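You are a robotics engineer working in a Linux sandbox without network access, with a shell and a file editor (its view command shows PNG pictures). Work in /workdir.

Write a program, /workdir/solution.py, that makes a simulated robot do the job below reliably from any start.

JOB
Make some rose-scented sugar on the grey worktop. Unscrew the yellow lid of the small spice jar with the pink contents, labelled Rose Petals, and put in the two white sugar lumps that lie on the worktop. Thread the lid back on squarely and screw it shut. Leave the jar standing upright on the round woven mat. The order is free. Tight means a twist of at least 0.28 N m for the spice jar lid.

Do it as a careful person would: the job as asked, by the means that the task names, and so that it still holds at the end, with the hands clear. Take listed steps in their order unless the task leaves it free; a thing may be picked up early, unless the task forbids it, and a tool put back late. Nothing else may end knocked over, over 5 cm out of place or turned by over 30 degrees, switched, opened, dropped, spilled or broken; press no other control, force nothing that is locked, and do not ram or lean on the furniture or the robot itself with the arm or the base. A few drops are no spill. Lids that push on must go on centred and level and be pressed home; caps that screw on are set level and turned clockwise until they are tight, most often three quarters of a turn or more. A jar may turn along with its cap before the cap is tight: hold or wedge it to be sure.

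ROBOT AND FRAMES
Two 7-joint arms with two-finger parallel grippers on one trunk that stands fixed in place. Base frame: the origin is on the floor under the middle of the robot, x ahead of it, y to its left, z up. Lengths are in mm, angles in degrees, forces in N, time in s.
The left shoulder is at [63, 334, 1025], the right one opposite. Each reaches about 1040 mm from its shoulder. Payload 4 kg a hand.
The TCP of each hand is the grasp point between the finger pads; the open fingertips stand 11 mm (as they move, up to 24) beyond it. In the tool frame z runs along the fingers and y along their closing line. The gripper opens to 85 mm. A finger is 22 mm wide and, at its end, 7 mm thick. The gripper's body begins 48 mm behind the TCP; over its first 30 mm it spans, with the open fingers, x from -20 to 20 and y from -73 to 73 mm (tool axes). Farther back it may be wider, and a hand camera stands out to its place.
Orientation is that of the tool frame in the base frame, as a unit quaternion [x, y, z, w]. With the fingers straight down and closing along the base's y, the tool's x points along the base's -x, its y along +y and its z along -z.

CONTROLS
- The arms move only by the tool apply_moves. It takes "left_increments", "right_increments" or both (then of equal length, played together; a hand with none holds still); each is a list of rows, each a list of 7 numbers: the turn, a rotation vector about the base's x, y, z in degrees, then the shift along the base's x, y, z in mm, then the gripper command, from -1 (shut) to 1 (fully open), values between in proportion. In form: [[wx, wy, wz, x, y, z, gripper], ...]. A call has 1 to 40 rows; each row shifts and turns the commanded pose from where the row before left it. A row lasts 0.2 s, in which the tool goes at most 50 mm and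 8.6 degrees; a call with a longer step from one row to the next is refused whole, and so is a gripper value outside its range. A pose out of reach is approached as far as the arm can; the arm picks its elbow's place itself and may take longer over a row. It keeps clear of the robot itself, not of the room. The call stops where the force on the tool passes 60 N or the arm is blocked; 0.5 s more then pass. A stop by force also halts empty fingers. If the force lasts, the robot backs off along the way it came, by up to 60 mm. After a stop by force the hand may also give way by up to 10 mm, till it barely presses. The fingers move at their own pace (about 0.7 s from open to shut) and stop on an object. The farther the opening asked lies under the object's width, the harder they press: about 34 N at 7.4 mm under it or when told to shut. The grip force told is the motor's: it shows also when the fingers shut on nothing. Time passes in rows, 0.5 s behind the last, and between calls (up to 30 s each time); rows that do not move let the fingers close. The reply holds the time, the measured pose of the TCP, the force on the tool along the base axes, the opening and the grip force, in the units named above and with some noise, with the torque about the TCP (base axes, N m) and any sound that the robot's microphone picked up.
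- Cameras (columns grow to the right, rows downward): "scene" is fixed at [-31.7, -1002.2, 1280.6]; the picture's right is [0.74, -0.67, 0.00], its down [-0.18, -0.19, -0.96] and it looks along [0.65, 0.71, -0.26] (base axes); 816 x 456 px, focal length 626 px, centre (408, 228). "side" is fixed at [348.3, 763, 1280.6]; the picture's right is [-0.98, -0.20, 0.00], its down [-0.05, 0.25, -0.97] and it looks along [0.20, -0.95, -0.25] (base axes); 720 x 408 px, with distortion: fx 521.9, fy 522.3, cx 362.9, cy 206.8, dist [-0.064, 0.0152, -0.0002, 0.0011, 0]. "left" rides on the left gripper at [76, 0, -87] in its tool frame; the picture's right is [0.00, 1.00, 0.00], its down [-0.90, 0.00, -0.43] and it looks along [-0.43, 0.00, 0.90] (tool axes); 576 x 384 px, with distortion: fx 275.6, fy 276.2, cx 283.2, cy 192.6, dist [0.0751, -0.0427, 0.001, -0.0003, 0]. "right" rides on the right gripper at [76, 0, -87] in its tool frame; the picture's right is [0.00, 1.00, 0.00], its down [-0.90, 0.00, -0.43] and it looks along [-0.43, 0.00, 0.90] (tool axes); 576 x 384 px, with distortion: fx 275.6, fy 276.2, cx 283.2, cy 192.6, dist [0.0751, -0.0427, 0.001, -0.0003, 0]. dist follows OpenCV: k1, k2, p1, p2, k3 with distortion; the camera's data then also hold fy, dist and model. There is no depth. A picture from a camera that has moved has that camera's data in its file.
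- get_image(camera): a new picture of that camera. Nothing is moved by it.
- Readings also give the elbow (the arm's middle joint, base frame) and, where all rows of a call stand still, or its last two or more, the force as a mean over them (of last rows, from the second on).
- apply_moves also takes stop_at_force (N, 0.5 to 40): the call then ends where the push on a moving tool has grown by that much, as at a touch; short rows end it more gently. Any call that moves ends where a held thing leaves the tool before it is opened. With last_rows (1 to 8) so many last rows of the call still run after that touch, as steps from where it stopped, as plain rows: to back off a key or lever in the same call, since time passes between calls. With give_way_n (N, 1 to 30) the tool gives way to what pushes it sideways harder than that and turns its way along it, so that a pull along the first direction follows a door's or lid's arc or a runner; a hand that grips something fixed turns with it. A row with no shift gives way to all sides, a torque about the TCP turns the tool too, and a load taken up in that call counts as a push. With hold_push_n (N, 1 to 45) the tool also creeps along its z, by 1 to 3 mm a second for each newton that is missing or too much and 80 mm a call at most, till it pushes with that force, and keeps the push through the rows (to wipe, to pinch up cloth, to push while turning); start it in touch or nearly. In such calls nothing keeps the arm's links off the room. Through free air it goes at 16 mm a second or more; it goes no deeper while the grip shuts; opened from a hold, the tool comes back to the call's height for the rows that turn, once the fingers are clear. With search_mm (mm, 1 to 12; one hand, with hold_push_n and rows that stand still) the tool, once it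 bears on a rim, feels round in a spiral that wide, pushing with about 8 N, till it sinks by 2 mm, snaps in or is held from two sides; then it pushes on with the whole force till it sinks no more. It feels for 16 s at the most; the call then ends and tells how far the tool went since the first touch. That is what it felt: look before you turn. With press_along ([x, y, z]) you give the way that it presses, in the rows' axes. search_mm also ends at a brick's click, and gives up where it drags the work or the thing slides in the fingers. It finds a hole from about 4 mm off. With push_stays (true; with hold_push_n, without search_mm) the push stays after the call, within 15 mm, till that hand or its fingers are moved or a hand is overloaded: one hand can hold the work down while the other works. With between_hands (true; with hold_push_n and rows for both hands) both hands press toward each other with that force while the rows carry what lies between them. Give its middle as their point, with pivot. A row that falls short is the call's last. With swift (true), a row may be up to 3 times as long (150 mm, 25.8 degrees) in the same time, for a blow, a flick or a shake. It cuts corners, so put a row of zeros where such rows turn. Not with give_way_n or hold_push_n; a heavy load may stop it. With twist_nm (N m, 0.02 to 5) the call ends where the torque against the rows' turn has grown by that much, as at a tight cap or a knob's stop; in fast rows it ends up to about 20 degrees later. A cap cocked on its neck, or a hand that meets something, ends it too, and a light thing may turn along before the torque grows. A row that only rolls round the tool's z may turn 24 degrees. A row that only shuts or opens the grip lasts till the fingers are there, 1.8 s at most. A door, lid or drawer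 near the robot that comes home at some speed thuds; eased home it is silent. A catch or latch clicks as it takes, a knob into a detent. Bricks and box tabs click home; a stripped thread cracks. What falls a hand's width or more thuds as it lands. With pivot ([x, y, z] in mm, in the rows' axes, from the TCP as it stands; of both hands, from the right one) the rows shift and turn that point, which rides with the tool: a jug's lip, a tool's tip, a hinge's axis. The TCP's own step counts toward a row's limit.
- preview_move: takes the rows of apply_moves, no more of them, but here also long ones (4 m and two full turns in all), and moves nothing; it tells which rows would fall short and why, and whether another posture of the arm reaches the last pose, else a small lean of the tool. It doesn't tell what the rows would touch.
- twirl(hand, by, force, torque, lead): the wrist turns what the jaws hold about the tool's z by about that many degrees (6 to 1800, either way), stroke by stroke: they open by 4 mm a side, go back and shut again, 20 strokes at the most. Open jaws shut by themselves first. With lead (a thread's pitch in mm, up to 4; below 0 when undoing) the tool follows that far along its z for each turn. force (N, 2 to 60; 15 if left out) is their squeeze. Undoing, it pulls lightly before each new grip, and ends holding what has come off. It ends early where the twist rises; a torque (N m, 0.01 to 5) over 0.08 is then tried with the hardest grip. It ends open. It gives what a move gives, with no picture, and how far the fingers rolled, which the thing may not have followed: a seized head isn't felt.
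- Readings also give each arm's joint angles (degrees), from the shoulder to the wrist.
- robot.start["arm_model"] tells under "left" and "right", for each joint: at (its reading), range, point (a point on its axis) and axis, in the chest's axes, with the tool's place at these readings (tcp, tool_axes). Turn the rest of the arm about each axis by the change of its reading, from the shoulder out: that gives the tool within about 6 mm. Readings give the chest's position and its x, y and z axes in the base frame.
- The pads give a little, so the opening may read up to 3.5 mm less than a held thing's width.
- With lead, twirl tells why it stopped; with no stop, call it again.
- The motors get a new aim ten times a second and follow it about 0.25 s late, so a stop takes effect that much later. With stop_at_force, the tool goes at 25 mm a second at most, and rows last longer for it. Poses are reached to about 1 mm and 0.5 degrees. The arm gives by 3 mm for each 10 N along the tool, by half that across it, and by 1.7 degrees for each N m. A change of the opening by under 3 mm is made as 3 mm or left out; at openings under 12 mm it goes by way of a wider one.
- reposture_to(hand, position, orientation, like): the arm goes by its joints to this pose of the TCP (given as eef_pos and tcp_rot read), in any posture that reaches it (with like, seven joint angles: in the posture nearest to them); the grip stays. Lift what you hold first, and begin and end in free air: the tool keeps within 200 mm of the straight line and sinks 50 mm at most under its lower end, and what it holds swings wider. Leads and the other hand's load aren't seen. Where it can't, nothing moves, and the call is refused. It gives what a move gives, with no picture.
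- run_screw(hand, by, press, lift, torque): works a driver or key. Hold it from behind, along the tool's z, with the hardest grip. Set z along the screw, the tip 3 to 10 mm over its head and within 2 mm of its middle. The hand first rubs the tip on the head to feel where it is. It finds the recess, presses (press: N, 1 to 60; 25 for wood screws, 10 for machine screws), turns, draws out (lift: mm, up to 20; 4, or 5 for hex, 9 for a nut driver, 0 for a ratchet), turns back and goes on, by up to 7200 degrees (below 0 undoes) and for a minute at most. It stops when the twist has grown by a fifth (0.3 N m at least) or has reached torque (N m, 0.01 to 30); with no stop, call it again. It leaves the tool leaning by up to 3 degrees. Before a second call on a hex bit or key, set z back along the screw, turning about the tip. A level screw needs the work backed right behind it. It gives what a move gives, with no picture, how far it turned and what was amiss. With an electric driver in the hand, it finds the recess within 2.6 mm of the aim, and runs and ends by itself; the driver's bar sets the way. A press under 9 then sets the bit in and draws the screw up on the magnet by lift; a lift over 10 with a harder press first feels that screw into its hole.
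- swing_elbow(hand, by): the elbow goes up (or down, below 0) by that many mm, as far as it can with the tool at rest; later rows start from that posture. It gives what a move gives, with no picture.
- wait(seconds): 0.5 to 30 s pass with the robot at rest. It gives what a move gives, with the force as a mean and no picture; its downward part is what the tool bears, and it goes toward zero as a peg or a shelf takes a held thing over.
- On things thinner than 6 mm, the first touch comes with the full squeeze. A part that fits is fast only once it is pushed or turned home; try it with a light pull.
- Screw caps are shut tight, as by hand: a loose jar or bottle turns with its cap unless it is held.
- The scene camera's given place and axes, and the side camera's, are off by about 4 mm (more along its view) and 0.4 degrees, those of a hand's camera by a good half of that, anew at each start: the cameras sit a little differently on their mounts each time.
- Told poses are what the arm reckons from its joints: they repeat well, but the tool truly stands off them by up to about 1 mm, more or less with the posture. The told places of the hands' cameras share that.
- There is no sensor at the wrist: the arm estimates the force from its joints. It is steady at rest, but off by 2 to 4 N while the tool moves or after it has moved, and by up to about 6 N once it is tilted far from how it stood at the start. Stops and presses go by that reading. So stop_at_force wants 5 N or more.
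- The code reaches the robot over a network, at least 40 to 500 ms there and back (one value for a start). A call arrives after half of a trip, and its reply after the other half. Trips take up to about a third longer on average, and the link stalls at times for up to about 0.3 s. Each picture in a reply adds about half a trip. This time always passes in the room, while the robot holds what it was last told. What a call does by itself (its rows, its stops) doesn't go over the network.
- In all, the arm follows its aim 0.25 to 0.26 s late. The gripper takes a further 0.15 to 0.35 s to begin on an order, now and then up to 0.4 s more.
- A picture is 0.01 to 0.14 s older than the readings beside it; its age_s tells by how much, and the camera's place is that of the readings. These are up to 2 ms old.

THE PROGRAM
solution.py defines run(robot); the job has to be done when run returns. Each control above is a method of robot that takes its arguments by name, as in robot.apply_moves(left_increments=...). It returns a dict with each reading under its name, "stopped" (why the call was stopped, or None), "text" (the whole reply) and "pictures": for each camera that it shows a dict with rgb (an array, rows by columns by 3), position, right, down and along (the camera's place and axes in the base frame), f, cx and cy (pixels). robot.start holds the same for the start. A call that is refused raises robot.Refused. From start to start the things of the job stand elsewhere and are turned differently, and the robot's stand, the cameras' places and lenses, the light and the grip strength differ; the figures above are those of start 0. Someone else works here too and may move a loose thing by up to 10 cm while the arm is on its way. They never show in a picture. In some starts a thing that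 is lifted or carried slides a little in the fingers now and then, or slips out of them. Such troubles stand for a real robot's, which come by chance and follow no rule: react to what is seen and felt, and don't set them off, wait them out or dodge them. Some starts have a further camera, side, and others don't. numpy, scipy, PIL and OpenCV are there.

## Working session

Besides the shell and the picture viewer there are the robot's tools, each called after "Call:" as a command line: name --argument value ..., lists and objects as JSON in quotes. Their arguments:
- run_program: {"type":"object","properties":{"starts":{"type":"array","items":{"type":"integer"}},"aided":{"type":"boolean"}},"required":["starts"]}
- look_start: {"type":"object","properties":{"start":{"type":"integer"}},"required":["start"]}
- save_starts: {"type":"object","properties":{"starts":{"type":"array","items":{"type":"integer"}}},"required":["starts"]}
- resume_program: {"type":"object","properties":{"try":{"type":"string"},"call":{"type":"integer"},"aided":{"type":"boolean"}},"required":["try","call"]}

Start 0 reads:
time: 0.0
left_eef_pos: [459.5, -20.7, 1170.7]
left_tcp_rot: [0.0, 1.0, 0.0, 0.0]
left_force: [0.0, 0.0, 0.0]
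left_wrist_torque: [0.0, 0.0, 0.0]
left_width: 85.2
left_gripper_force: 0.1
left_joint angles: [39.7, 34.3, -4.1, 35.7, 2.5, 110.0, 137.7]
left_elbow: [245.9, 183.1, 1373.0]
right_eef_pos: [306.6, -449.0, 1171.1]
right_tcp_rot: [0.0, 1.0, -0.001, 0.0]
right_force: [0.0, 0.0, 0.0]
right_wrist_torque: [0.0, 0.0, 0.0]
right_width: 85.2
right_gripper_force: 0.1
right_joint angles: [-53.3, -5.2, -23.8, 87.9, -2.0, 96.7, -150.6]
right_elbow: [30.9, -301.0, 1444.1]
chest position: [0.1, -0.0, 1024.9]
chest axes: [[1.0, 0.0, 0.0], [0.0, 1.0, 0.0], [0.0, 0.0, 1.0]]
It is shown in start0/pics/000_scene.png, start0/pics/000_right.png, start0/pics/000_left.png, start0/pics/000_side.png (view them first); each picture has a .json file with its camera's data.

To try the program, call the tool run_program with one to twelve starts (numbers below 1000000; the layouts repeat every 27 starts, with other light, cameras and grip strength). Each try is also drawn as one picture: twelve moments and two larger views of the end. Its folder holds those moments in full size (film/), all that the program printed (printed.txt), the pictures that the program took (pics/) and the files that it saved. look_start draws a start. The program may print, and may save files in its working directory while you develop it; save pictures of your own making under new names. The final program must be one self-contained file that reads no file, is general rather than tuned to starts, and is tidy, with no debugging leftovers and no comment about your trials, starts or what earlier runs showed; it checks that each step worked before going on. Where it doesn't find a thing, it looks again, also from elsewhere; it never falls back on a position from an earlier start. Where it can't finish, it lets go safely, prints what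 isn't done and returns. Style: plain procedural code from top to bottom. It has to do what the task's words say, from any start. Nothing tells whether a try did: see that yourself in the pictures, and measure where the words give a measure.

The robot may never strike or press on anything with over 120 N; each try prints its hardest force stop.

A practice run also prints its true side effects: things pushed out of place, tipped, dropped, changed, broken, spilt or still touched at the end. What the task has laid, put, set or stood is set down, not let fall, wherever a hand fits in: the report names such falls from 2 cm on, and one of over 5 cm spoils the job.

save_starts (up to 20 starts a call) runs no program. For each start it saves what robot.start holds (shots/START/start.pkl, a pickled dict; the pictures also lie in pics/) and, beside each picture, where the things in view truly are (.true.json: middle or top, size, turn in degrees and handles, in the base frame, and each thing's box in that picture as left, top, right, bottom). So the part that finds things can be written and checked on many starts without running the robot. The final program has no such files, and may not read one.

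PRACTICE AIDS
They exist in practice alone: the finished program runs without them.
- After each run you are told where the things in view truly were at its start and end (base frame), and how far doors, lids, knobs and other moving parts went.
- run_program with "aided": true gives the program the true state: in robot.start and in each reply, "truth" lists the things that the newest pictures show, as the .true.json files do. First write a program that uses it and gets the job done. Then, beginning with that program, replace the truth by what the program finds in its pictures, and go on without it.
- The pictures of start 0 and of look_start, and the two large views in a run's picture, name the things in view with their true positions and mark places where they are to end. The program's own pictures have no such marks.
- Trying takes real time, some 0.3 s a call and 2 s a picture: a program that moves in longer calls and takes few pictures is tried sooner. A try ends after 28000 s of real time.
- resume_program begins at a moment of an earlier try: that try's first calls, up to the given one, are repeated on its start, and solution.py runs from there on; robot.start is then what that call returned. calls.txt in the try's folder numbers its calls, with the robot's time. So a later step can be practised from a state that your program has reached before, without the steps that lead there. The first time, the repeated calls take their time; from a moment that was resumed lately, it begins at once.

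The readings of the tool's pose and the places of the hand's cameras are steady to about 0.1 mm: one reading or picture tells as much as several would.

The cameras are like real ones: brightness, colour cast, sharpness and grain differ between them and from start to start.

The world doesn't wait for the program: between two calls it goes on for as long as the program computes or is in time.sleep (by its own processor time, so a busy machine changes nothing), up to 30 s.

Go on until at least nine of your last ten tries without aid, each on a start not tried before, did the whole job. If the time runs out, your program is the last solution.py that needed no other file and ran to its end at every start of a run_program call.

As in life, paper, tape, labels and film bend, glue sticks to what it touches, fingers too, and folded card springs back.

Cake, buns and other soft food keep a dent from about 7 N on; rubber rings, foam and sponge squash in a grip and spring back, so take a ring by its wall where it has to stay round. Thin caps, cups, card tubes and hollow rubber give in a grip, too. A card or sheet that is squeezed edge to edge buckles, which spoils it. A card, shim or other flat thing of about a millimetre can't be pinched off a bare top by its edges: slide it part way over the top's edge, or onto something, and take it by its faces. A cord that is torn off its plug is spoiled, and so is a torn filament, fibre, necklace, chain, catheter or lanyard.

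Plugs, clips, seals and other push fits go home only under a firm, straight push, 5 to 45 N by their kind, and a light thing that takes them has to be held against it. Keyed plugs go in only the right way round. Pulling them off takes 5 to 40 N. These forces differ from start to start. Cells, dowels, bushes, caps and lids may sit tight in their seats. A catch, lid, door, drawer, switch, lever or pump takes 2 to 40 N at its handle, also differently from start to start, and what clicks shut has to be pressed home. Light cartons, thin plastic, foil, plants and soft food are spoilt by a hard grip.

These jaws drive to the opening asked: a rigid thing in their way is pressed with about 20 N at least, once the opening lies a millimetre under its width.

```bash
cd /workdir; ls -laR . | head -50; cat start0/pics/*.json; nproc; python3 -c "import cv2,scipy,numpy;print(cv2.__version__,scipy.__version__,numpy.__version__)"; pip list 2>/dev/null
```

```text
.:
total 16
drwxr-xr-x  4 agent agent 4096 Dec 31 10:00 .
drwxr-xr-x 22 root  root  4096 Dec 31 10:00 ..
drwxr-xr-x  2 agent agent 4096 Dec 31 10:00 pics
drwxr-xr-x  3 agent agent 4096 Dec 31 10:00 start0

./pics:
total 8
drwxr-xr-x 2 agent agent 4096 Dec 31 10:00 .
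drwxr-xr-x 4 agent agent 4096 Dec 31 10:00 ..

./start0:
total 12
drwxr-xr-x 3 agent agent 4096 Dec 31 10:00 .
drwxr-xr-x 4 agent agent 4096 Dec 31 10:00 ..
drwxr-xr-x 2 agent agent 4096 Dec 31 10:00 pics

./start0/pics:
total 1752
drwxr-xr-x 2 agent agent   4096 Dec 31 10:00 .
drwxr-xr-x 3 agent agent   4096 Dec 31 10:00 ..
-rw-r--r-- 1 agent agent    271 Jan  1  1970 000_left.json
-rw-r--r-- 1 agent agent 350054 Jan  1  1970 000_left.png
-rw-r--r-- 1 agent agent    274 Jan  1  1970 000_right.json
-rw-r--r-- 1 agent agent 281028 Jan  1  1970 000_right.png
-rw-r--r-- 1 agent agent    196 Jan  1  1970 000_scene.json
-rw-r--r-- 1 agent agent 585874 Jan  1  1970 000_scene.png
-rw-r--r-- 1 agent agent    274 Jan  1  1970 000_side.json
-rw-r--r-- 1 agent agent 544662 Jan  1  1970 000_side.png
{"position": [384.8, -21.6, 1258.2], "right": [-0.0021, 1.0, 0.0006], "down": [0.9024, 0.0016, 0.4309], "along": [0.4309, 0.0015, -0.9024], "f": 275.6, "cx": 283.2, "cy": 192.6, "fy": 276.2, "dist": [0.0751, -0.0427, 0.001, -0.0003, 0], "model": "radial", "age_s": 0.043}{"position": [231.7, -448.7, 1257.5], "right": [-0.0024, 1.0, -0.0029], "down": [0.9022, 0.0034, 0.4313], "along": [0.4313, -0.0016, -0.9022], "f": 275.6, "cx": 283.2, "cy": 192.6, "fy": 276.2, "dist": [0.0751, -0.0427, 0.001, -0.0003, 0], "model": "radial", "age_s": 0.045}{"position": [-31.7, -1002.2, 1280.6], "right": [0.7389, -0.6738, 0.0], "down": [-0.1769, -0.194, -0.9649], "along": [0.6502, 0.713, -0.2625], "f": 626.4, "cx": 408.0, "cy": 228.0, "age_s": 0.046}{"position": [348.3, 763.0, 1280.6], "right": [-0.9791, -0.2032, 0.0], "down": [-0.0511, 0.2461, -0.9679], "along": [0.1967, -0.9477, -0.2513], "f": 521.9, "cx": 362.9, "cy": 206.8, "fy": 522.3, "dist": [-0.064, 0.0152, -0.0002, 0.0011, 0], "model": "radial", "age_s":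 0.04}2
4.12.0 1.16.1 2.3.5
```

View /workdir/start0/pics/000_scene.png

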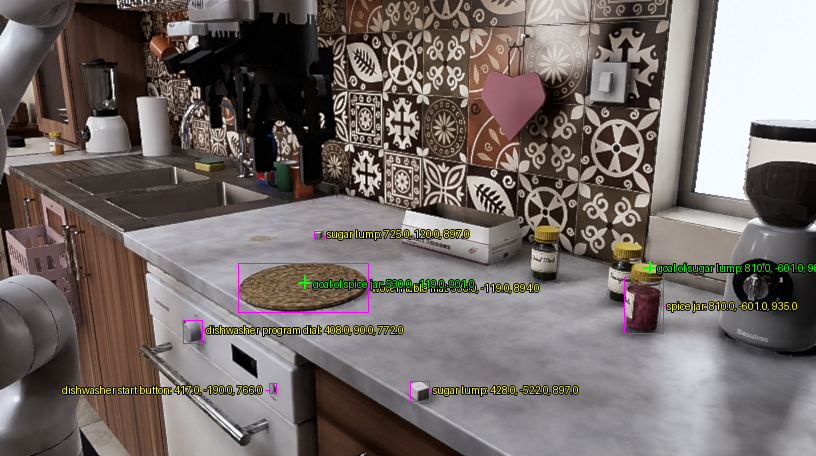

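View /workdir/start0/pics/000_right.png

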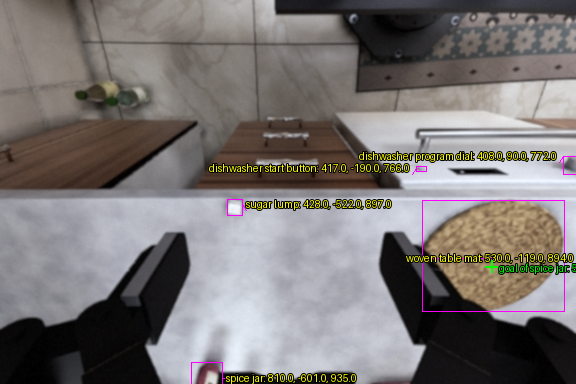

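View /workdir/start0/pics/000_left.png

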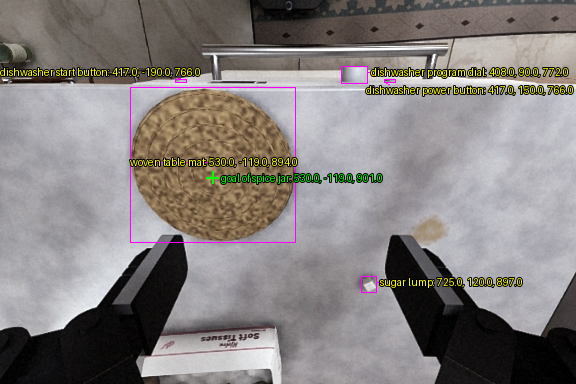

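View /workdir/start0/pics/000_side.png

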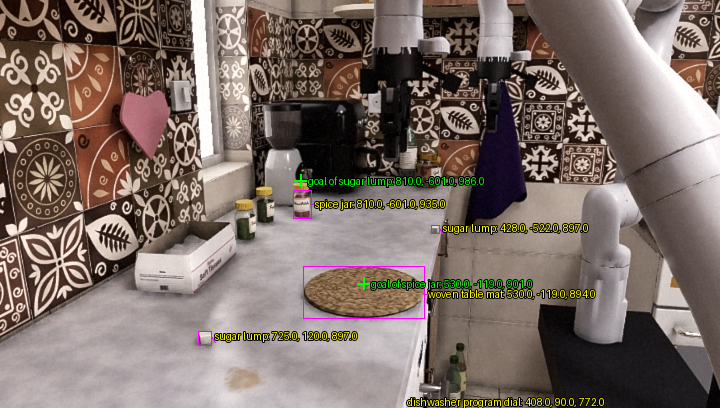

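Call:
save_starts --starts '[0,1,2,3,4,5,6,7,8,9,10,11,12,13,14,15,16,17,18,19]'

```text
shots/0: start.pkl, pics/000_scene.true.json, pics/000_right.true.json, pics/000_left.true.json, pics/000_side.true.json
shots/1: start.pkl, pics/000_scene.true.json, pics/000_right.true.json, pics/000_left.true.json, pics/000_side.true.json
shots/2: start.pkl, pics/000_scene.true.json, pics/000_right.true.json, pics/000_left.true.json, pics/000_side.true.json
shots/3: start.pkl, pics/000_scene.true.json, pics/000_right.true.json, pics/000_left.true.json, pics/000_side.true.json
shots/4: start.pkl, pics/000_scene.true.json, pics/000_right.true.json, pics/000_left.true.json, pics/000_side.true.json
shots/5: start.pkl, pics/000_scene.true.json, pics/000_right.true.json, pics/000_left.true.json, pics/000_side.true.json
shots/6: start.pkl, pics/000_scene.true.json, pics/000_right.true.json, pics/000_left.true.json, pics/000_side.true.json
shots/7: start.pkl, pics/000_scene.true.json, pics/000_right.true.json, pics/000_left.true.json, pics/000_side.true.json
shots/8: start.pkl, pics/000_scene.true.json, pics/000_right.true.json, pics/000_left.true.json, pics/000_side.true.json
shots/9: start.pkl, pics/000_scene.true.json, pics/000_right.true.json, pics/000_left.true.json, pics/000_side.true.json
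shots/10: start.pkl, pics/000_scene.true.json, pics/000_right.true.json, pics/000_left.true.json, pics/000_side.true.json
shots/11: start.pkl, pics/000_scene.true.json, pics/000_right.true.json, pics/000_left.true.json, pics/000_side.true.json
shots/12: start.pkl, pics/000_scene.true.json, pics/000_right.true.json, pics/000_left.true.json, pics/000_side.true.json
shots/13: start.pkl, pics/000_scene.true.json, pics/000_right.true.json, pics/000_left.true.json, pics/000_side.true.json
shots/14: start.pkl, pics/000_scene.true.json, pics/000_right.true.json, pics/000_left.true.json, pics/000_side.true.json
shots/15: start.pkl, pics/000_scene.true.json, pics/000_right.true.json, pics/000_left.true.json, pics/000_side.true.json
shots/16: start.pkl, pics/000_scene.true.json, pics/000_right.true.json, pics/000_left.true.json, pics/000_side.true.json
shots/17: start.pkl, pics/000_scene.true.json, pics/000_right.true.json, pics/000_left.true.json, pics/000_side.true.json
shots/18: start.pkl, pics/000_scene.true.json, pics/000_right.true.json, pics/000_left.true.json, pics/000_side.true.json
shots/19: start.pkl, pics/000_scene.true.json, pics/000_right.true.json, pics/000_left.true.json, pics/000_side.true.json
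```

Call:
save_starts --starts '[20,21,22,23,24,25,26,27,28,29,30,31,32,33,34,35,36,37,38,39]'

```text
shots/20: start.pkl, pics/000_scene.true.json, pics/000_right.true.json, pics/000_left.true.json, pics/000_side.true.json
shots/21: start.pkl, pics/000_scene.true.json, pics/000_right.true.json, pics/000_left.true.json, pics/000_side.true.json
shots/22: start.pkl, pics/000_scene.true.json, pics/000_right.true.json, pics/000_left.true.json, pics/000_side.true.json
shots/23: start.pkl, pics/000_scene.true.json, pics/000_right.true.json, pics/000_left.true.json, pics/000_side.true.json
shots/24: start.pkl, pics/000_scene.true.json, pics/000_right.true.json, pics/000_left.true.json, pics/000_side.true.json
shots/25: start.pkl, pics/000_scene.true.json, pics/000_right.true.json, pics/000_left.true.json, pics/000_side.true.json
shots/26: start.pkl, pics/000_scene.true.json, pics/000_right.true.json, pics/000_left.true.json, pics/000_side.true.json
shots/27: start.pkl, pics/000_scene.true.json, pics/000_right.true.json, pics/000_left.true.json, pics/000_side.true.json
shots/28: start.pkl, pics/000_scene.true.json, pics/000_right.true.json, pics/000_left.true.json, pics/000_side.true.json
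shots/29: start.pkl, pics/000_scene.true.json, pics/000_right.true.json, pics/000_left.true.json, pics/000_side.true.json
shots/30: start.pkl, pics/000_scene.true.json, pics/000_right.true.json, pics/000_left.true.json, pics/000_side.true.json
shots/31: start.pkl, pics/000_scene.true.json, pics/000_right.true.json, pics/000_left.true.json, pics/000_side.true.json
shots/32: start.pkl, pics/000_scene.true.json, pics/000_right.true.json, pics/000_left.true.json, pics/000_side.true.json
shots/33: start.pkl, pics/000_scene.true.json, pics/000_right.true.json, pics/000_left.true.json, pics/000_side.true.json
shots/34: start.pkl, pics/000_scene.true.json, pics/000_right.true.json, pics/000_left.true.json, pics/000_side.true.json
shots/35: start.pkl, pics/000_scene.true.json, pics/000_right.true.json, pics/000_left.true.json, pics/000_side.true.json
shots/36: start.pkl, pics/000_scene.true.json, pics/000_right.true.json, pics/000_left.true.json, pics/000_side.true.json
shots/37: start.pkl, pics/000_scene.true.json, pics/000_right.true.json, pics/000_left.true.json, pics/000_side.true.json
shots/38: start.pkl, pics/000_scene.true.json, pics/000_right.true.json, pics/000_left.true.json, pics/000_side.true.json
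shots/39: start.pkl, pics/000_scene.true.json, pics/000_right.true.json, pics/000_left.true.json, pics/000_side.true.json
```

```bash
cd /workdir; ls shots/0 shots/0/pics; cat shots/0/pics/000_scene.true.json; echo; python3 -c "
import pickle,pprint
d=pickle.load(open('shots/0/start.pkl','rb'))
for k,v in d.items():
    if k=='pictures':
        for c,p in v.items(): print(c,{a:(b if a!='rgb' else (b.shape,b.dtype)) for a,b in p.items()})
    else: print(k); pprint.pprint(v,width=200)
"
```

```text
shots/0:
pics
start.pkl

shots/0/pics:
000_left.json
000_left.png
000_left.true.json
000_right.json
000_right.png
000_right.true.json
000_scene.json
000_scene.png
000_scene.true.json
000_side.json
000_side.png
000_side.true.json
{"time_s": 0.0, "things": [{"name": "spice jar", "centre": [810.0, -601.0, 935.0], "size": [50.0, 50.0, 90.0], "yaw": -163.0, "tilt": 0, "foot_top_z": [890.0, 980.0], "box": [624, 277, 663, 333]}, {"name": "woven table mat", "centre": [530.0, -119.0, 894.0], "size": [224.0, 224.0, 8.0], "yaw": 103.0, "tilt": 0, "foot_top_z": [890.0, 898.0], "box": [238, 263, 368, 312]}, {"name": "sugar lump", "centre": [428.0, -522.0, 897.0], "size": [19.0, 17.0, 15.0], "yaw": -101.0, "tilt": 0, "foot_top_z": [890.0, 905.0], "box": [410, 381, 429, 401]}, {"name": "sugar lump", "centre": [725.0, 120.0, 897.0], "size": [17.0, 16.0, 15.0], "yaw": 35.0, "tilt": 0, "foot_top_z": [890.0, 905.0], "box": [314, 231, 323, 239]}, {"name": "dishwasher program dial", "centre": [408.0, 90.0, 772.0], "handles": [[405.0, 90.0, 772.0]], "moves": "turns", "axis": [1.0, 0.0, 0.0], "pivot": [419.0, 90.0, 772.0], "now": 0.0, "shut_open": [0.0, 240.0], "box": [183, 320, 202, 343]}, {"name": "dishwasher start button", "centre": [417.0, -190.0, 766.0], "handles": [[415.0, -190.0, 766.0]], "moves":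 "slides", "axis": [1.0, 0.0, 0.0], "now": -0.0, "shut_open": [0.0, 2.0], "box": [269, 383, 276, 393]}, {"name": "dishwasher power button", "centre": [417.0, 150.0, 766.0], "handles": [[415.0, 150.0, 766.0]], "moves": "slides", "axis": [1.0, 0.0, 0.0], "now": -0.0, "shut_open": [0.0, 2.0]}]}
stopped
None
text
('time: 0.0\n'
 'left_eef_pos: [459.5, -20.7, 1170.7]\n'
 'left_tcp_rot: [0.0, 1.0, 0.0, 0.0]\n'
 'left_force: [0.0, 0.0, 0.0]\n'
 'left_wrist_torque: [0.0, 0.0, 0.0]\n'
 'left_width: 85.2\n'
 'left_gripper_force: 0.1\n'
 'left_joint angles: [39.7, 34.3, -4.1, 35.7, 2.5, 110.0, 137.7]\n'
 'left_elbow: [245.9, 183.1, 1373.0]\n'
 'right_eef_pos: [306.6, -449.0, 1171.1]\n'
 'right_tcp_rot: [0.0, 1.0, -0.001, 0.0]\n'
 'right_force: [0.0, 0.0, 0.0]\n'
 'right_wrist_torque: [0.0, 0.0, 0.0]\n'
 'right_width: 85.2\n'
 'right_gripper_force: 0.1\n'
 'right_joint angles: [-53.3, -5.2, -23.8, 87.9, -2.0, 96.7, -150.6]\n'
 'right_elbow: [30.9, -301.0, 1444.1]\n'
 'chest position: [0.1, -0.0, 1024.9]\n'
 'chest axes: [[1.0, 0.0, 0.0], [0.0, 1.0, 0.0], [0.0, 0.0, 1.0]]')
time
0.0
left_eef_pos
[459.5, -20.7, 1170.7]
left_tcp_rot
[0.0, 1.0, 0.0, 0.0]
left_force
[0.0, 0.0, 0.0]
left_wrist_torque
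[0.0, 0.0, 0.0]
left_width
85.2
left_gripper_force
0.1
left_joint angles
[39.7, 34.3, -4.1, 35.7, 2.5, 110.0, 137.7]
left_elbow
[245.9, 183.1, 1373.0]
right_eef_pos
[306.6, -449.0, 1171.1]
right_tcp_rot
[0.0, 1.0, -0.001, 0.0]
right_force
[0.0, 0.0, 0.0]
right_wrist_torque
[0.0, 0.0, 0.0]
right_width
85.2
right_gripper_force
0.1
right_joint angles
[-53.3, -5.2, -23.8, 87.9, -2.0, 96.7, -150.6]
right_elbow
[30.9, -301.0, 1444.1]
chest position
[0.1, -0.0, 1024.9]
chest axes
[[1.0, 0.0, 0.0], [0.0, 1.0, 0.0], [0.0, 0.0, 1.0]]
scene {'position': array([  -31.7, -1002.2,  1280.6]), 'right': array([ 0.7389, -0.6738,  0.    ]), 'down': array([-0.1769, -0.194 , -0.9649]), 'along': array([ 0.6502,  0.713 , -0.2625]), 'f': 626.4, 'cx': 408.0, 'cy': 228.0, 'age_s': 0.046, 'rgb': ((456, 816, 3), dtype('uint8'))}
right {'position': array([ 231.7, -448.7, 1257.5]), 'right': array([-0.0024,  1.    , -0.0029]), 'down': array([0.9022, 0.0034, 0.4313]), 'along': array([ 0.4313, -0.0016, -0.9022]), 'f': 275.6, 'cx': 283.2, 'cy': 192.6, 'fy': 276.2, 'dist': array([ 0.0751, -0.0427,  0.001 , -0.0003,  0.    ]), 'model': 'radial', 'age_s': 0.045, 'rgb': ((384, 576, 3), dtype('uint8'))}
left {'position': array([ 384.8,  -21.6, 1258.2]), 'right': array([-2.1e-03,  1.0e+00,  6.0e-04]), 'down': array([0.9024, 0.0016, 0.4309]), 'along': array([ 0.4309,  0.0015, -0.9024]), 'f': 275.6, 'cx': 283.2, 'cy': 192.6, 'fy': 276.2, 'dist': array([ 0.0751, -0.0427,  0.001 , -0.0003,  0.    ]), 'model': 'radial', 'age_s': 0.043, 'rgb': ((384, 576, 3), dtype('uint8'))}
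side {'position': array([ 348.3,  763. , 1280.6]), 'right': array([-0.9791, -0.2032,  0.    ]), 'down': array([-0.0511,  0.2461, -0.9679]), 'along': array([ 0.1967, -0.9477, -0.2513]), 'f': 521.9, 'cx': 362.9, 'cy': 206.8, 'fy': 522.3, 'dist': array([-0.064 ,  0.0152, -0.0002,  0.0011,  0.    ]), 'model': 'radial', 'age_s': 0.04, 'rgb': ((408, 720, 3), dtype('uint8'))}
arm_model
{'left': {'at': [39.74, 34.33, -4.13, 35.72, 2.49, 110.03, 137.66],
          'axis': [[0.0, 0.0, -1.0], [0.6393, 0.769, 0.0], [0.4336, -0.3605, 0.8258], [0.6834, 0.7289, -0.0407], [0.6949, -0.6325, 0.3421], [0.673, 0.7396, 0.0001], [-0.0002, 0.0003, -1.0]],
          'point': [[60.0, 330.0, -128.4], [63.4, 334.1, 0.0], [158.7, 263.2, 173.7], [245.6, 182.7, 347.7], [386.1, 46.2, 419.3], [459.6, -20.9, 455.5], [459.5, -21.0, 288.1]],
          'range': [[-175.0, 175.0], [-126.0, 126.0], [-175.0, 175.0], [2.0, 145.0], [-175.0, 175.0], [-117.0, 117.0], [-175.0, 175.0]],
          'slides': [False, False, False, False, False, False, False],
          'tcp': [459.4, -20.9, 146.0],
          'tool_axes': [[-1.0, -0.0007, 0.0002], [-0.0007, 1.0, 0.0003], [-0.0002, 0.0003, -1.0]]},
 'right': {'at': [-53.29, -5.19, -23.79, 87.94, -1.98, 96.72, -150.61],
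           'axis': [[0.0, 0.0, 1.0], [0.8017, 0.5978, 0.0], [0.0541, -0.0725, -0.9959], [0.4934, 0.8691, -0.0365], [-0.8656, 0.4865, -0.1184], [0.4901, 0.8716, -0.0021], [-0.0002, 0.0026, 1.0]],
           'point': [[60.0, -330.0, -128.4], [55.7, -333.2, 0.0], [39.2, -321.8, 209.5], [31.0, -301.0, 418.8], [214.6, -396.8, 443.3], [306.3, -448.2, 455.8], [306.5, -448.5, 288.3]],
           'range': [[-175.0, 175.0], [-126.0, 126.0], [-175.0, 175.0], [2.0, 145.0], [-175.0, 175.0], [-117.0, 117.0], [-175.0, 175.0]],
           'slides': [False, False, False, False, False, False, False],
           'tcp': [306.5, -448.9, 146.3],
           'tool_axes': [[-1.0, -0.0008, -0.0002], [-0.0008, 1.0, -0.0026], [0.0002, -0.0026, -1.0]]}}
```

```bash
cd /workdir; mkdir -p dev; cat > dev/summ.py <<'E'
import pickle,json,glob,sys,os
import numpy as np
for s in range(40):
    d=pickle.load(open(f'shots/{s}/start.pkl','rb'))
    T={}
    for f in glob.glob(f'shots/{s}/pics/*.true.json'):
        for t in json.load(open(f))['things']:
            if 'dish' in t['name']: continue
            k=(t['name'],tuple(t.get('centre',t.get('top'))))
            T.setdefault(k,[t,''])
            if 'box' in t: T[k][1]+=os.path.basename(f)[4:6]+','
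    print(s,'L',d['left_eef_pos'],'R',d['right_eef_pos'],d['chest position'],list(d['pictures']),d['pictures']['scene']['position'])
    for k in sorted(T): print('    ',k,T[k][0].get('size'),T[k][0].get('yaw'),T[k][1])
E
python3 dev/summ.py
```

```text
0 L [459.5, -20.7, 1170.7] R [306.6, -449.0, 1171.1] [0.1, -0.0, 1024.9] ['scene', 'right', 'left', 'side'] [  -31.7 -1002.2  1280.6]
     ('spice jar', (810.0, -601.0, 935.0)) [50.0, 50.0, 90.0] -163.0 si,sc,ri,
     ('sugar lump', (428.0, -522.0, 897.0)) [19.0, 17.0, 15.0] -101.0 si,sc,ri,
     ('sugar lump', (725.0, 120.0, 897.0)) [17.0, 16.0, 15.0] 35.0 si,sc,le,
     ('woven table mat', (530.0, -119.0, 894.0)) [224.0, 224.0, 8.0] 103.0 si,sc,ri,le,
1 L [459.1, 26.3, 1171.1] R [321.3, -328.8, 1193.9] [0.1, -0.0, 1024.9] ['scene', 'right', 'left', 'side'] [ 893.1 -642.1 1800.2]
     ('spice jar', (782.0, -518.0, 935.0)) [50.0, 50.0, 90.0] -53.0 si,sc,ri,le,
     ('sugar lump', (549.0, -123.0, 897.0)) [17.0, 16.0, 15.0] 89.0 si,sc,le,
     ('sugar lump', (643.0, -304.0, 897.0)) [19.0, 17.0, 15.0] 109.0 si,sc,ri,le,
     ('woven table mat', (607.0, 84.0, 894.0)) [224.0, 224.0, 8.0] 96.0 si,sc,ri,le,
2 L [456.2, 56.4, 1171.1] R [311.9, -210.5, 1220.0] [0.2, 0.1, 1024.8] ['scene', 'right', 'left', 'side'] [ 543.6 -701.4 1705.1]
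     ('spice jar', (829.0, -362.0, 935.0)) [50.0, 50.0, 90.0] -161.0 si,sc,ri,le,
     ('sugar lump', (648.0, 202.0, 897.0)) [17.0, 16.0, 15.0] 8.0 si,sc,ri,le,
     ('sugar lump', (826.0, -261.0, 897.0)) [19.0, 17.0, 15.0] 174.0 si,sc,ri,
     ('woven table mat', (592.0, -160.0, 894.0)) [224.0, 224.0, 8.0] -111.0 si,sc,ri,le,
3 L [372.3, 54.9, 1200.0] R [291.6, -237.5, 1247.0] [0.0, 0.2, 1024.6] ['scene', 'right', 'left', 'side'] [ 659.2  783.4 1480.3]
     ('spice jar', (913.0, -533.0, 935.0)) [50.0, 50.0, 90.0] -36.0 si,sc,ri,
     ('sugar lump', (682.0, -345.0, 897.0)) [19.0, 17.0, 15.0] -143.0 si,sc,ri,le,
     ('sugar lump', (711.0, 224.0, 897.0)) [17.0, 16.0, 15.0] -12.0 si,sc,ri,le,
     ('woven table mat', (601.0, 32.0, 894.0)) [224.0, 224.0, 8.0] 20.0 si,sc,ri,le,
4 L [373.0, 49.4, 1216.6] R [360.9, -283.8, 1170.7] [0.0, -0.3, 1024.9] ['scene', 'right', 'left', 'side'] [ 254.1  719.8 1404.5]
     ('spice jar', (973.0, -412.0, 935.0)) [50.0, 50.0, 90.0] 178.0 si,sc,
     ('sugar lump', (431.0, -220.0, 897.0)) [19.0, 17.0, 15.0] 164.0 si,sc,ri,le,
     ('sugar lump', (615.0, 106.0, 897.0)) [17.0, 16.0, 15.0] 175.0 si,sc,ri,le,
     ('woven table mat', (625.0, -230.0, 894.0)) [224.0, 224.0, 8.0] -90.0 si,sc,ri,le,
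5 L [458.4, 37.7, 1170.3] R [328.5, -321.3, 1202.4] [-0.0, 0.1, 1024.7] ['scene', 'right', 'left', 'side'] [ 552.2  120.1 1972.2]
     ('spice jar', (709.0, -457.0, 935.0)) [50.0, 50.0, 90.0] -29.0 si,sc,ri,le,
     ('sugar lump', (448.0, -374.0, 897.0)) [19.0, 17.0, 15.0] -13.0 si,sc,ri,
     ('sugar lump', (470.0, 125.0, 897.0)) [17.0, 16.0, 15.0] 63.0 si,sc,ri,le,
     ('woven table mat', (731.0, -18.0, 894.0)) [224.0, 224.0, 8.0] 117.0 si,sc,ri,le,
6 L [459.4, 9.5, 1170.6] R [336.8, -313.9, 1223.2] [0.0, -0.1, 1024.9] ['scene', 'right', 'left', 'side'] [ 798.7 -719.8 1576.8]
     ('spice jar', (680.0, -383.0, 935.0)) [50.0, 50.0, 90.0] 67.0 si,sc,ri,le,
     ('spice jar lid', (680.0, -383.0, 976.0)) [42.0, 42.0, 15.0] 67.0 si,sc,ri,le,
     ('sugar lump', (465.0, -221.0, 897.0)) [19.0, 17.0, 15.0] 122.0 si,sc,ri,le,
     ('sugar lump', (567.0, 46.0, 897.0)) [17.0, 16.0, 15.0] -113.0 si,sc,ri,le,
     ('woven table mat', (619.0, -180.0, 894.0)) [224.0, 224.0, 8.0] -90.0 si,sc,ri,le,
7 L [459.0, -17.4, 1171.5] R [284.5, -360.4, 1242.9] [-0.1, -0.0, 1024.9] ['scene', 'right', 'left', 'side'] [  144.2 -1103.7  1304.3]
     ('spice jar', (774.0, -661.0, 935.0)) [50.0, 50.0, 90.0] 155.0 si,sc,
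     ('sugar lump', (643.0, 182.0, 897.0)) [17.0, 16.0, 15.0] 106.0 si,sc,ri,le,
     ('sugar lump', (766.0, -343.0, 897.0)) [19.0, 17.0, 15.0] 168.0 si,sc,ri,le,
     ('woven table mat', (691.0, -193.0, 894.0)) [224.0, 224.0, 8.0] 172.0 si,sc,ri,le,
8 L [374.8, -30.7, 1233.5] R [347.5, -418.0, 1211.1] [0.1, 0.1, 1024.9] ['scene', 'right', 'left', 'side'] [ 452.4  976.4 1572.8]
     ('spice jar', (803.0, -618.0, 935.0)) [50.0, 50.0, 90.0] -72.0 si,sc,ri,le,
     ('sugar lump', (741.0, -289.0, 897.0)) [19.0, 17.0, 15.0] 154.0 si,sc,ri,
     ('sugar lump', (755.0, 105.0, 897.0)) [17.0, 16.0, 15.0] -169.0 si,sc,ri,le,
     ('woven table mat', (551.0, 11.0, 894.0)) [224.0, 224.0, 8.0] 89.0 si,sc,ri,le,
9 L [372.0, 56.2, 1171.0] R [355.2, -291.1, 1202.2] [-0.1, -0.1, 1024.9] ['scene', 'right', 'left', 'side'] [ 376.5  778.9 1332.1]
     ('spice jar', (941.0, -538.0, 935.0)) [50.0, 50.0, 90.0] 162.0 si,sc,ri,
     ('sugar lump', (575.0, -134.0, 897.0)) [19.0, 17.0, 15.0] -118.0 si,sc,ri,
     ('sugar lump', (620.0, 225.0, 897.0)) [17.0, 16.0, 15.0] 176.0 si,sc,ri,
     ('woven table mat', (627.0, 29.0, 894.0)) [224.0, 224.0, 8.0] 13.0 si,sc,ri,le,
10 L [298.9, 349.3, 1239.8] R [375.7, -16.4, 1207.3] [0.1, 0.1, 1024.9] ['scene', 'right', 'left', 'side'] [ -19.9  808.3 1989.9]
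     ('spice jar', (919.0, 184.0, 935.0)) [50.0, 50.0, 90.0] 134.0 si,sc,ri,le,
     ('sugar lump', (413.0, 423.0, 897.0)) [17.0, 16.0, 15.0] -66.0 si,sc,ri,le,
     ('sugar lump', (644.0, 292.0, 897.0)) [19.0, 17.0, 15.0] -27.0 si,sc,ri,le,
     ('woven table mat', (593.0, 480.0, 894.0)) [224.0, 224.0, 8.0] -45.0 si,sc,ri,le,
11 L [456.4, -58.0, 1170.4] R [302.2, -451.2, 1222.1] [0.0, -0.0, 1024.7] ['scene', 'right', 'left', 'side'] [ 533.3  599.2 1558.4]
     ('spice jar', (699.0, -536.0, 935.0)) [50.0, 50.0, 90.0] -101.0 si,sc,ri,le,
     ('sugar lump', (432.0, -309.0, 897.0)) [19.0, 17.0, 15.0] -142.0 si,sc,ri,le,
     ('sugar lump', (673.0, 85.0, 897.0)) [17.0, 16.0, 15.0] -16.0 si,sc,ri,le,
     ('woven table mat', (612.0, -162.0, 894.0)) [224.0, 224.0, 8.0] 93.0 si,sc,ri,le,
12 L [458.8, 36.2, 1171.4] R [367.4, -276.0, 1170.5] [0.1, 0.1, 1024.7] ['scene', 'right', 'left', 'side'] [ 596.8 -640.5 1764.7]
     ('spice jar', (798.0, -350.0, 935.0)) [50.0, 50.0, 90.0] 130.0 si,sc,ri,le,
     ('sugar lump', (494.0, 6.0, 897.0)) [17.0, 16.0, 15.0] -20.0 si,sc,ri,le,
     ('sugar lump', (573.0, -383.0, 897.0)) [19.0, 17.0, 15.0] 110.0 si,sc,ri,le,
     ('woven table mat', (674.0, 113.0, 894.0)) [224.0, 224.0, 8.0] 174.0 si,sc,ri,le,
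13 L [460.0, 6.0, 1171.2] R [326.7, -323.8, 1242.2] [-0.0, 0.2, 1024.8] ['scene', 'right', 'left', 'side'] [ 865.5 -878.1 1581.1]
     ('spice jar', (1003.0, -291.0, 935.0)) [50.0, 50.0, 90.0] -164.0 si,sc,
     ('sugar lump', (537.0, 31.0, 897.0)) [17.0, 16.0, 15.0] 124.0 si,sc,ri,le,
     ('sugar lump', (613.0, -401.0, 897.0)) [19.0, 17.0, 15.0] -120.0 si,sc,ri,le,
     ('woven table mat', (529.0, -149.0, 894.0)) [224.0, 224.0, 8.0] -1.0 si,sc,ri,le,
14 L [366.1, 84.4, 1171.2] R [332.8, -175.2, 1235.3] [0.1, 0.0, 1024.7] ['scene', 'right', 'left', 'side'] [ 385.8 1175.3 1330.5]
     ('spice jar', (749.0, -203.0, 935.0)) [50.0, 50.0, 90.0] 121.0 si,sc,ri,
     ('sugar lump', (497.0, -239.0, 897.0)) [19.0, 17.0, 15.0] -146.0 si,sc,ri,le,
     ('sugar lump', (687.0, 263.0, 897.0)) [17.0, 16.0, 15.0] -179.0 si,sc,ri,le,
     ('woven table mat', (574.0, -58.0, 894.0)) [224.0, 224.0, 8.0] -82.0 si,sc,ri,le,
15 L [457.4, -33.2, 1170.7] R [370.2, -397.9, 1171.6] [0.1, -0.0, 1024.8] ['scene', 'right', 'left', 'side'] [ 580.4  726.2 1780.4]
     ('spice jar', (761.0, -677.0, 935.0)) [50.0, 50.0, 90.0] -43.0 si,sc,
     ('sugar lump', (441.0, -400.0, 897.0)) [19.0, 17.0, 15.0] 22.0 si,sc,ri,le,
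     ('sugar lump', (476.0, -197.0, 897.0)) [17.0, 16.0, 15.0] 41.0 si,sc,ri,le,
     ('woven table mat', (656.0, -118.0, 894.0)) [224.0, 224.0, 8.0] -63.0 si,sc,ri,le,
16 L [372.6, -51.7, 1211.5] R [311.5, -338.1, 1214.2] [-0.1, -0.1, 1024.9] ['scene', 'right', 'left', 'side'] [ 815.6  726.6 1283.6]
     ('spice jar', (767.0, -533.0, 935.0)) [50.0, 50.0, 90.0] -113.0 si,sc,ri,le,
     ('sugar lump', (654.0, 157.0, 897.0)) [17.0, 16.0, 15.0] 65.0 si,sc,ri,
     ('sugar lump', (699.0, -544.0, 897.0)) [19.0, 17.0, 15.0] 119.0 si,sc,ri,le,
     ('woven table mat', (692.0, -190.0, 894.0)) [224.0, 224.0, 8.0] 80.0 si,sc,ri,le,
17 L [459.4, -15.9, 1171.1] R [390.4, -475.1, 1171.2] [0.2, -0.0, 1024.7] ['scene', 'right', 'left', 'side'] [ 509.9  772.5 1244.8]
     ('spice jar', (771.0, -734.0, 935.0)) [50.0, 50.0, 90.0] 0.0 si,sc,ri,
     ('sugar lump', (485.0, 136.0, 897.0)) [17.0, 16.0, 15.0] 13.0 si,sc,le,
     ('sugar lump', (570.0, -408.0, 897.0)) [19.0, 17.0, 15.0] 165.0 si,sc,ri,le,
     ('woven table mat', (531.0, -108.0, 894.0)) [224.0, 224.0, 8.0] 121.0 si,sc,ri,le,
18 L [459.7, 4.2, 1171.2] R [232.2, -632.7, 1171.0] [0.1, -0.1, 1025.0] ['scene', 'right', 'left', 'side'] [ 782.8  679.8 1362.5]
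     ('spice jar', (704.0, -437.0, 935.0)) [50.0, 50.0, 90.0] -132.0 si,sc,ri,le,
     ('sugar lump', (502.0, 143.0, 897.0)) [17.0, 16.0, 15.0] 165.0 si,sc,le,
     ('sugar lump', (721.0, -177.0, 897.0)) [19.0, 17.0, 15.0] -91.0 si,sc,
     ('woven table mat', (711.0, 28.0, 894.0)) [224.0, 224.0, 8.0] 0.0 si,sc,ri,le,
19 L [459.2, 27.9, 1199.5] R [357.6, -289.5, 1171.2] [-0.1, -0.0, 1024.8] ['scene', 'right', 'left', 'side'] [ -81.1 1111.4 1286.9]
     ('spice jar', (750.0, -411.0, 935.0)) [50.0, 50.0, 90.0] 4.0 si,sc,ri,le,
     ('sugar lump', (441.0, -209.0, 897.0)) [19.0, 17.0, 15.0] 29.0 si,sc,ri,le,
     ('sugar lump', (591.0, 289.0, 897.0)) [17.0, 16.0, 15.0] 102.0 si,sc,le,
     ('woven table mat', (616.0, -148.0, 894.0)) [224.0, 224.0, 8.0] 24.0 si,sc,ri,le,
20 L [371.9, -55.6, 1171.1] R [354.7, -411.6, 1171.2] [-0.0, -0.1, 1024.8] ['scene', 'right', 'left', 'side'] [ 619.9 -111.6 2047.3]
     ('spice jar', (676.0, -617.0, 935.0)) [50.0, 50.0, 90.0] 57.0 si,sc,ri,
     ('spice jar lid', (676.0, -617.0, 976.0)) [42.0, 42.0, 15.0] 57.0 si,sc,ri,
     ('sugar lump', (536.0, 159.0, 897.0)) [17.0, 16.0, 15.0] -165.0 si,sc,le,
     ('sugar lump', (605.0, -473.0, 897.0)) [19.0, 17.0, 15.0] 24.0 si,sc,ri,le,
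     ('woven table mat', (674.0, -78.0, 894.0)) [224.0, 224.0, 8.0] -91.0 si,sc,ri,le,
21 L [457.0, 50.0, 1171.5] R [370.0, -272.8, 1170.7] [-0.1, 0.1, 1024.8] ['scene', 'right', 'left', 'side'] [ 433.8  744.6 1553. ]
     ('spice jar', (886.0, -340.0, 935.0)) [50.0, 50.0, 90.0] -29.0 si,sc,
     ('sugar lump', (731.0, -212.0, 897.0)) [19.0, 17.0, 15.0] -57.0 si,sc,ri,
     ('sugar lump', (789.0, 312.0, 897.0)) [17.0, 16.0, 15.0] -110.0 si,sc,
     ('woven table mat', (640.0, -11.0, 894.0)) [224.0, 224.0, 8.0] -56.0 si,sc,ri,le,
22 L [457.2, 47.6, 1171.1] R [267.7, -263.3, 1260.6] [-0.1, -0.1, 1024.9] ['scene', 'right', 'left', 'side'] [ 524.9 -777.6 1755.1]
     ('spice jar', (956.0, -413.0, 935.0)) [50.0, 50.0, 90.0] -5.0 si,sc,ri,
     ('sugar lump', (531.0, -437.0, 897.0)) [19.0, 17.0, 15.0] -92.0 si,sc,ri,
     ('sugar lump', (750.0, -7.0, 897.0)) [17.0, 16.0, 15.0] 67.0 si,sc,ri,le,
     ('woven table mat', (690.0, -221.0, 894.0)) [224.0, 224.0, 8.0] -90.0 si,sc,ri,le,
23 L [370.8, 64.6, 1199.8] R [400.0, -227.1, 1171.2] [-0.1, 0.1, 1024.8] ['scene', 'right', 'left', 'side'] [ 693.1  861.3 1424.2]
     ('spice jar', (958.0, -261.0, 935.0)) [50.0, 50.0, 90.0] 116.0 si,sc,ri,
     ('sugar lump', (455.0, -130.0, 897.0)) [17.0, 16.0, 15.0] 102.0 si,sc,ri,le,
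     ('sugar lump', (759.0, -142.0, 897.0)) [19.0, 17.0, 15.0] 153.0 si,sc,ri,le,
     ('woven table mat', (644.0, 117.0, 894.0)) [224.0, 224.0, 8.0] 152.0 si,sc,ri,le,
24 L [459.5, 22.1, 1171.2] R [337.0, -312.8, 1170.3] [-0.1, -0.1, 1024.8] ['scene', 'right', 'left', 'side'] [ 346.2 -573.6 1779.7]
     ('spice jar', (608.0, -345.0, 935.0)) [50.0, 50.0, 90.0] 83.0 si,sc,ri,le,
     ('spice jar lid', (608.0, -345.0, 976.0)) [42.0, 42.0, 15.0] 83.0 si,sc,ri,le,
     ('sugar lump', (577.0, 143.0, 897.0)) [17.0, 16.0, 15.0] -112.0 si,sc,ri,le,
     ('sugar lump', (689.0, -409.0, 897.0)) [19.0, 17.0, 15.0] 116.0 si,sc,ri,le,
     ('woven table mat', (584.0, -180.0, 894.0)) [224.0, 224.0, 8.0] 6.0 si,sc,ri,le,
25 L [375.9, 13.8, 1238.0] R [405.5, -362.1, 1171.0] [-0.2, 0.0, 1024.7] ['scene', 'right', 'left', 'side'] [ 488.5 -199.4 1945.6]
     ('spice jar', (691.0, -403.0, 935.0)) [50.0, 50.0, 90.0] -75.0 si,sc,ri,le,
     ('spice jar lid', (691.0, -403.0, 976.0)) [42.0, 42.0, 15.0] -75.0 si,sc,ri,le,
     ('spice jar lid', (795.0, -430.0, 976.0)) [42.0, 42.0, 15.0] -69.0 si,sc,ri,
     ('sugar lump', (483.0, -432.0, 897.0)) [19.0, 17.0, 15.0] -19.0 si,sc,ri,le,
     ('sugar lump', (580.0, 140.0, 897.0)) [17.0, 16.0, 15.0] 149.0 si,sc,le,
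     ('woven table mat', (585.0, -197.0, 894.0)) [224.0, 224.0, 8.0] 160.0 si,sc,ri,le,
26 L [458.4, -36.2, 1171.9] R [370.0, -398.0, 1170.7] [-0.1, -0.0, 1024.8] ['scene', 'right', 'left', 'side'] [ 360.3 -768.5 1816.1]
     ('spice jar', (801.0, -624.0, 935.0)) [50.0, 50.0, 90.0] 173.0 si,sc,ri,
     ('sugar lump', (587.0, 51.0, 897.0)) [17.0, 16.0, 15.0] -76.0 si,sc,ri,le,
     ('sugar lump', (624.0, -297.0, 897.0)) [19.0, 17.0, 15.0] -170.0 si,sc,ri,le,
     ('woven table mat', (606.0, -103.0, 894.0)) [224.0, 224.0, 8.0] 6.0 si,sc,ri,le,
27 L [459.6, -10.6, 1171.0] R [362.5, -405.5, 1171.3] [-0.0, 0.0, 1024.8] ['scene', 'right', 'left', 'side'] [ 387.5 -192.8 2072.1]
     ('spice jar', (810.0, -601.0, 935.0)) [50.0, 50.0, 90.0] -163.0 si,sc,ri,
     ('sugar lump', (428.0, -522.0, 897.0)) [19.0, 17.0, 15.0] -101.0 si,sc,ri,
     ('sugar lump', (725.0, 120.0, 897.0)) [17.0, 16.0, 15.0] 35.0 si,sc,ri,le,
     ('woven table mat', (530.0, -119.0, 894.0)) [224.0, 224.0, 8.0] 103.0 si,sc,ri,le,
28 L [456.0, -57.4, 1170.5] R [385.1, -495.0, 1171.0] [-0.0, -0.1, 1024.7] ['scene', 'right', 'left', 'side'] [  760.7 -1037.   1317.5]
     ('spice jar', (782.0, -518.0, 935.0)) [50.0, 50.0, 90.0] -53.0 si,sc,ri,le,
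     ('spice jar lid', (782.0, -518.0, 976.0)) [42.0, 42.0, 15.0] -53.0 si,sc,ri,
     ('sugar lump', (549.0, -123.0, 897.0)) [17.0, 16.0, 15.0] 89.0 si,sc,ri,le,
     ('sugar lump', (643.0, -304.0, 897.0)) [19.0, 17.0, 15.0] 109.0 si,sc,le,
     ('woven table mat', (607.0, 84.0, 894.0)) [224.0, 224.0, 8.0] 96.0 si,sc,ri,le,
29 L [372.9, 50.6, 1197.1] R [373.8, -267.4, 1171.1] [-0.0, 0.1, 1024.9] ['scene', 'right', 'left', 'side'] [ 436.4  -91.  1946.2]
     ('spice jar', (829.0, -362.0, 935.0)) [50.0, 50.0, 90.0] -161.0 si,sc,ri,
     ('sugar lump', (648.0, 202.0, 897.0)) [17.0, 16.0, 15.0] 8.0 si,sc,ri,le,
     ('sugar lump', (826.0, -261.0, 897.0)) [19.0, 17.0, 15.0] 174.0 si,sc,ri,
     ('woven table mat', (592.0, -160.0, 894.0)) [224.0, 224.0, 8.0] -111.0 si,sc,ri,le,
30 L [458.1, 40.4, 1170.8] R [435.5, -409.7, 1172.0] [0.2, 0.0, 1024.8] ['scene', 'right', 'left', 'side'] [ 442.  -742.3 1826.6]
     ('spice jar', (913.0, -533.0, 935.0)) [50.0, 50.0, 90.0] -36.0 si,sc,ri,
     ('sugar lump', (682.0, -345.0, 897.0)) [19.0, 17.0, 15.0] -143.0 si,sc,ri,le,
     ('sugar lump', (711.0, 224.0, 897.0)) [17.0, 16.0, 15.0] -12.0 si,sc,
     ('woven table mat', (601.0, 32.0, 894.0)) [224.0, 224.0, 8.0] 20.0 si,sc,ri,le,
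31 L [459.3, 18.0, 1197.0] R [400.4, -367.1, 1170.5] [-0.1, 0.1, 1024.9] ['scene', 'right', 'left', 'side'] [ 401.3  619.2 1662.7]
     ('spice jar', (973.0, -412.0, 935.0)) [50.0, 50.0, 90.0] 178.0 si,sc,
     ('sugar lump', (431.0, -220.0, 897.0)) [19.0, 17.0, 15.0] 164.0 si,sc,ri,le,
     ('sugar lump', (615.0, 106.0, 897.0)) [17.0, 16.0, 15.0] 175.0 si,sc,ri,le,
     ('woven table mat', (625.0, -230.0, 894.0)) [224.0, 224.0, 8.0] -90.0 si,sc,ri,le,
32 L [457.0, -46.0, 1171.8] R [376.9, -390.9, 1170.8] [0.2, -0.0, 1024.6] ['scene', 'right', 'left', 'side'] [ 791.6  743.2 1219.2]
     ('spice jar', (709.0, -457.0, 935.0)) [50.0, 50.0, 90.0] -29.0 si,sc,ri,le,
     ('spice jar lid', (709.0, -457.0, 976.0)) [42.0, 42.0, 15.0] -29.0 si,sc,ri,le,
     ('sugar lump', (448.0, -374.0, 897.0)) [19.0, 17.0, 15.0] -13.0 si,sc,ri,le,
     ('sugar lump', (470.0, 125.0, 897.0)) [17.0, 16.0, 15.0] 63.0 si,sc,le,
     ('woven table mat', (731.0, -18.0, 894.0)) [224.0, 224.0, 8.0] 117.0 si,sc,ri,le,
33 L [457.8, 40.2, 1170.4] R [330.9, -319.6, 1198.2] [-0.1, -0.2, 1024.8] ['scene', 'right', 'left', 'side'] [ 674.8 -821.6 1505.9]
     ('spice jar', (680.0, -383.0, 935.0)) [50.0, 50.0, 90.0] 67.0 si,sc,ri,le,
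     ('spice jar lid', (680.0, -383.0, 976.0)) [42.0, 42.0, 15.0] 67.0 si,sc,ri,le,
     ('sugar lump', (465.0, -221.0, 897.0)) [19.0, 17.0, 15.0] 122.0 si,sc,ri,le,
     ('sugar lump', (567.0, 46.0, 897.0)) [17.0, 16.0, 15.0] -113.0 si,sc,ri,le,
     ('woven table mat', (619.0, -180.0, 894.0)) [224.0, 224.0, 8.0] -90.0 si,sc,ri,le,
34 L [371.9, -57.3, 1171.8] R [401.9, -513.7, 1171.2] [0.1, -0.1, 1024.7] ['scene', 'right', 'left', 'side'] [ 776.8  741.  1330.6]
     ('spice jar', (774.0, -661.0, 935.0)) [50.0, 50.0, 90.0] 155.0 si,sc,ri,
     ('spice jar lid', (774.0, -661.0, 976.0)) [42.0, 42.0, 15.0] 155.0 si,sc,ri,
     ('sugar lump', (643.0, 182.0, 897.0)) [17.0, 16.0, 15.0] 106.0 si,sc,
     ('sugar lump', (766.0, -343.0, 897.0)) [19.0, 17.0, 15.0] 168.0 si,sc,ri,
     ('woven table mat', (691.0, -193.0, 894.0)) [224.0, 224.0, 8.0] 172.0 si,sc,ri,le,
35 L [459.3, 32.1, 1171.4] R [341.6, -422.5, 1198.6] [-0.1, 0.1, 1024.7] ['scene', 'right', 'left', 'side'] [ 548.5  682.6 1372.8]
     ('spice jar', (803.0, -618.0, 935.0)) [50.0, 50.0, 90.0] -72.0 si,sc,ri,
     ('sugar lump', (741.0, -289.0, 897.0)) [19.0, 17.0, 15.0] 154.0 si,sc,ri,le,
     ('sugar lump', (755.0, 105.0, 897.0)) [17.0, 16.0, 15.0] -169.0 si,sc,ri,le,
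     ('woven table mat', (551.0, 11.0, 894.0)) [224.0, 224.0, 8.0] 89.0 si,sc,ri,le,
36 L [370.3, 68.1, 1170.5] R [381.4, -387.3, 1171.0] [-0.0, -0.2, 1024.8] ['scene', 'right', 'left', 'side'] [ 667.7 1170.8 1374.9]
     ('spice jar', (941.0, -538.0, 935.0)) [50.0, 50.0, 90.0] 162.0 si,sc,ri,
     ('sugar lump', (575.0, -134.0, 897.0)) [19.0, 17.0, 15.0] -118.0 si,sc,ri,
     ('sugar lump', (620.0, 225.0, 897.0)) [17.0, 16.0, 15.0] 176.0 si,sc,le,
     ('woven table mat', (627.0, 29.0, 894.0)) [224.0, 224.0, 8.0] 13.0 si,sc,ri,le,
37 L [405.7, 362.4, 1171.1] R [374.7, -33.5, 1194.7] [-0.2, -0.2, 1024.9] ['scene', 'right', 'left', 'side'] [  38.   758.  1549.4]
     ('spice jar', (919.0, 184.0, 935.0)) [50.0, 50.0, 90.0] 134.0 si,sc,ri,le,
     ('sugar lump', (413.0, 423.0, 897.0)) [17.0, 16.0, 15.0] -66.0 si,sc,le,
     ('sugar lump', (644.0, 292.0, 897.0)) [19.0, 17.0, 15.0] -27.0 si,sc,ri,le,
     ('woven table mat', (593.0, 480.0, 894.0)) [224.0, 224.0, 8.0] -45.0 si,sc,ri,le,
38 L [459.5, -7.1, 1170.4] R [361.2, -492.4, 1171.2] [0.2, -0.1, 1025.0] ['scene', 'right', 'left', 'side'] [  345.6 -1063.9  1337. ]
     ('spice jar', (699.0, -536.0, 935.0)) [50.0, 50.0, 90.0] -101.0 si,sc,ri,
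     ('spice jar lid', (699.0, -536.0, 976.0)) [42.0, 42.0, 15.0] -101.0 si,sc,ri,
     ('sugar lump', (432.0, -309.0, 897.0)) [19.0, 17.0, 15.0] -142.0 si,sc,ri,le,
     ('sugar lump', (673.0, 85.0, 897.0)) [17.0, 16.0, 15.0] -16.0 si,sc,le,
     ('woven table mat', (612.0, -162.0, 894.0)) [224.0, 224.0, 8.0] 92.0 si,sc,ri,le,
39 L [376.2, 5.3, 1230.7] R [323.5, -327.6, 1222.8] [0.2, 0.0, 1024.8] ['scene', 'right', 'left', 'side'] [ 289.1 -273.8 1907.8]
     ('spice jar', (798.0, -350.0, 935.0)) [50.0, 50.0, 90.0] 130.0 si,sc,ri,
     ('sugar lump', (494.0, 6.0, 897.0)) [17.0, 16.0, 15.0] -20.0 si,sc,ri,le,
     ('sugar lump', (573.0, -383.0, 897.0)) [19.0, 17.0, 15.0] 110.0 si,sc,ri,le,
     ('woven table mat', (674.0, 113.0, 894.0)) [224.0, 224.0, 8.0] 174.0 si,sc,ri,le,
```

```bash
cd /workdir; cat > dev/mont.py <<'E'
import pickle,cv2,numpy as np
for g in range(3):
    ims=[]
    for s in range(g*9,g*9+9):
        d=pickle.load(open(f'shots/{s}/start.pkl','rb'))
        im=cv2.resize(d['pictures']['scene']['rgb'][:,:,::-1],(660,369),interpolation=cv2.INTER_AREA).copy()
        cv2.putText(im,str(s),(5,25),0,1,(0,255,0),2); ims.append(im)
    cv2.imwrite(f'dev/m{g}.png',np.vstack([np.hstack(ims[i*3:i*3+3]) for i in range(3)]))
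E
python3 dev/mont.py
```

```text
(no output)
```

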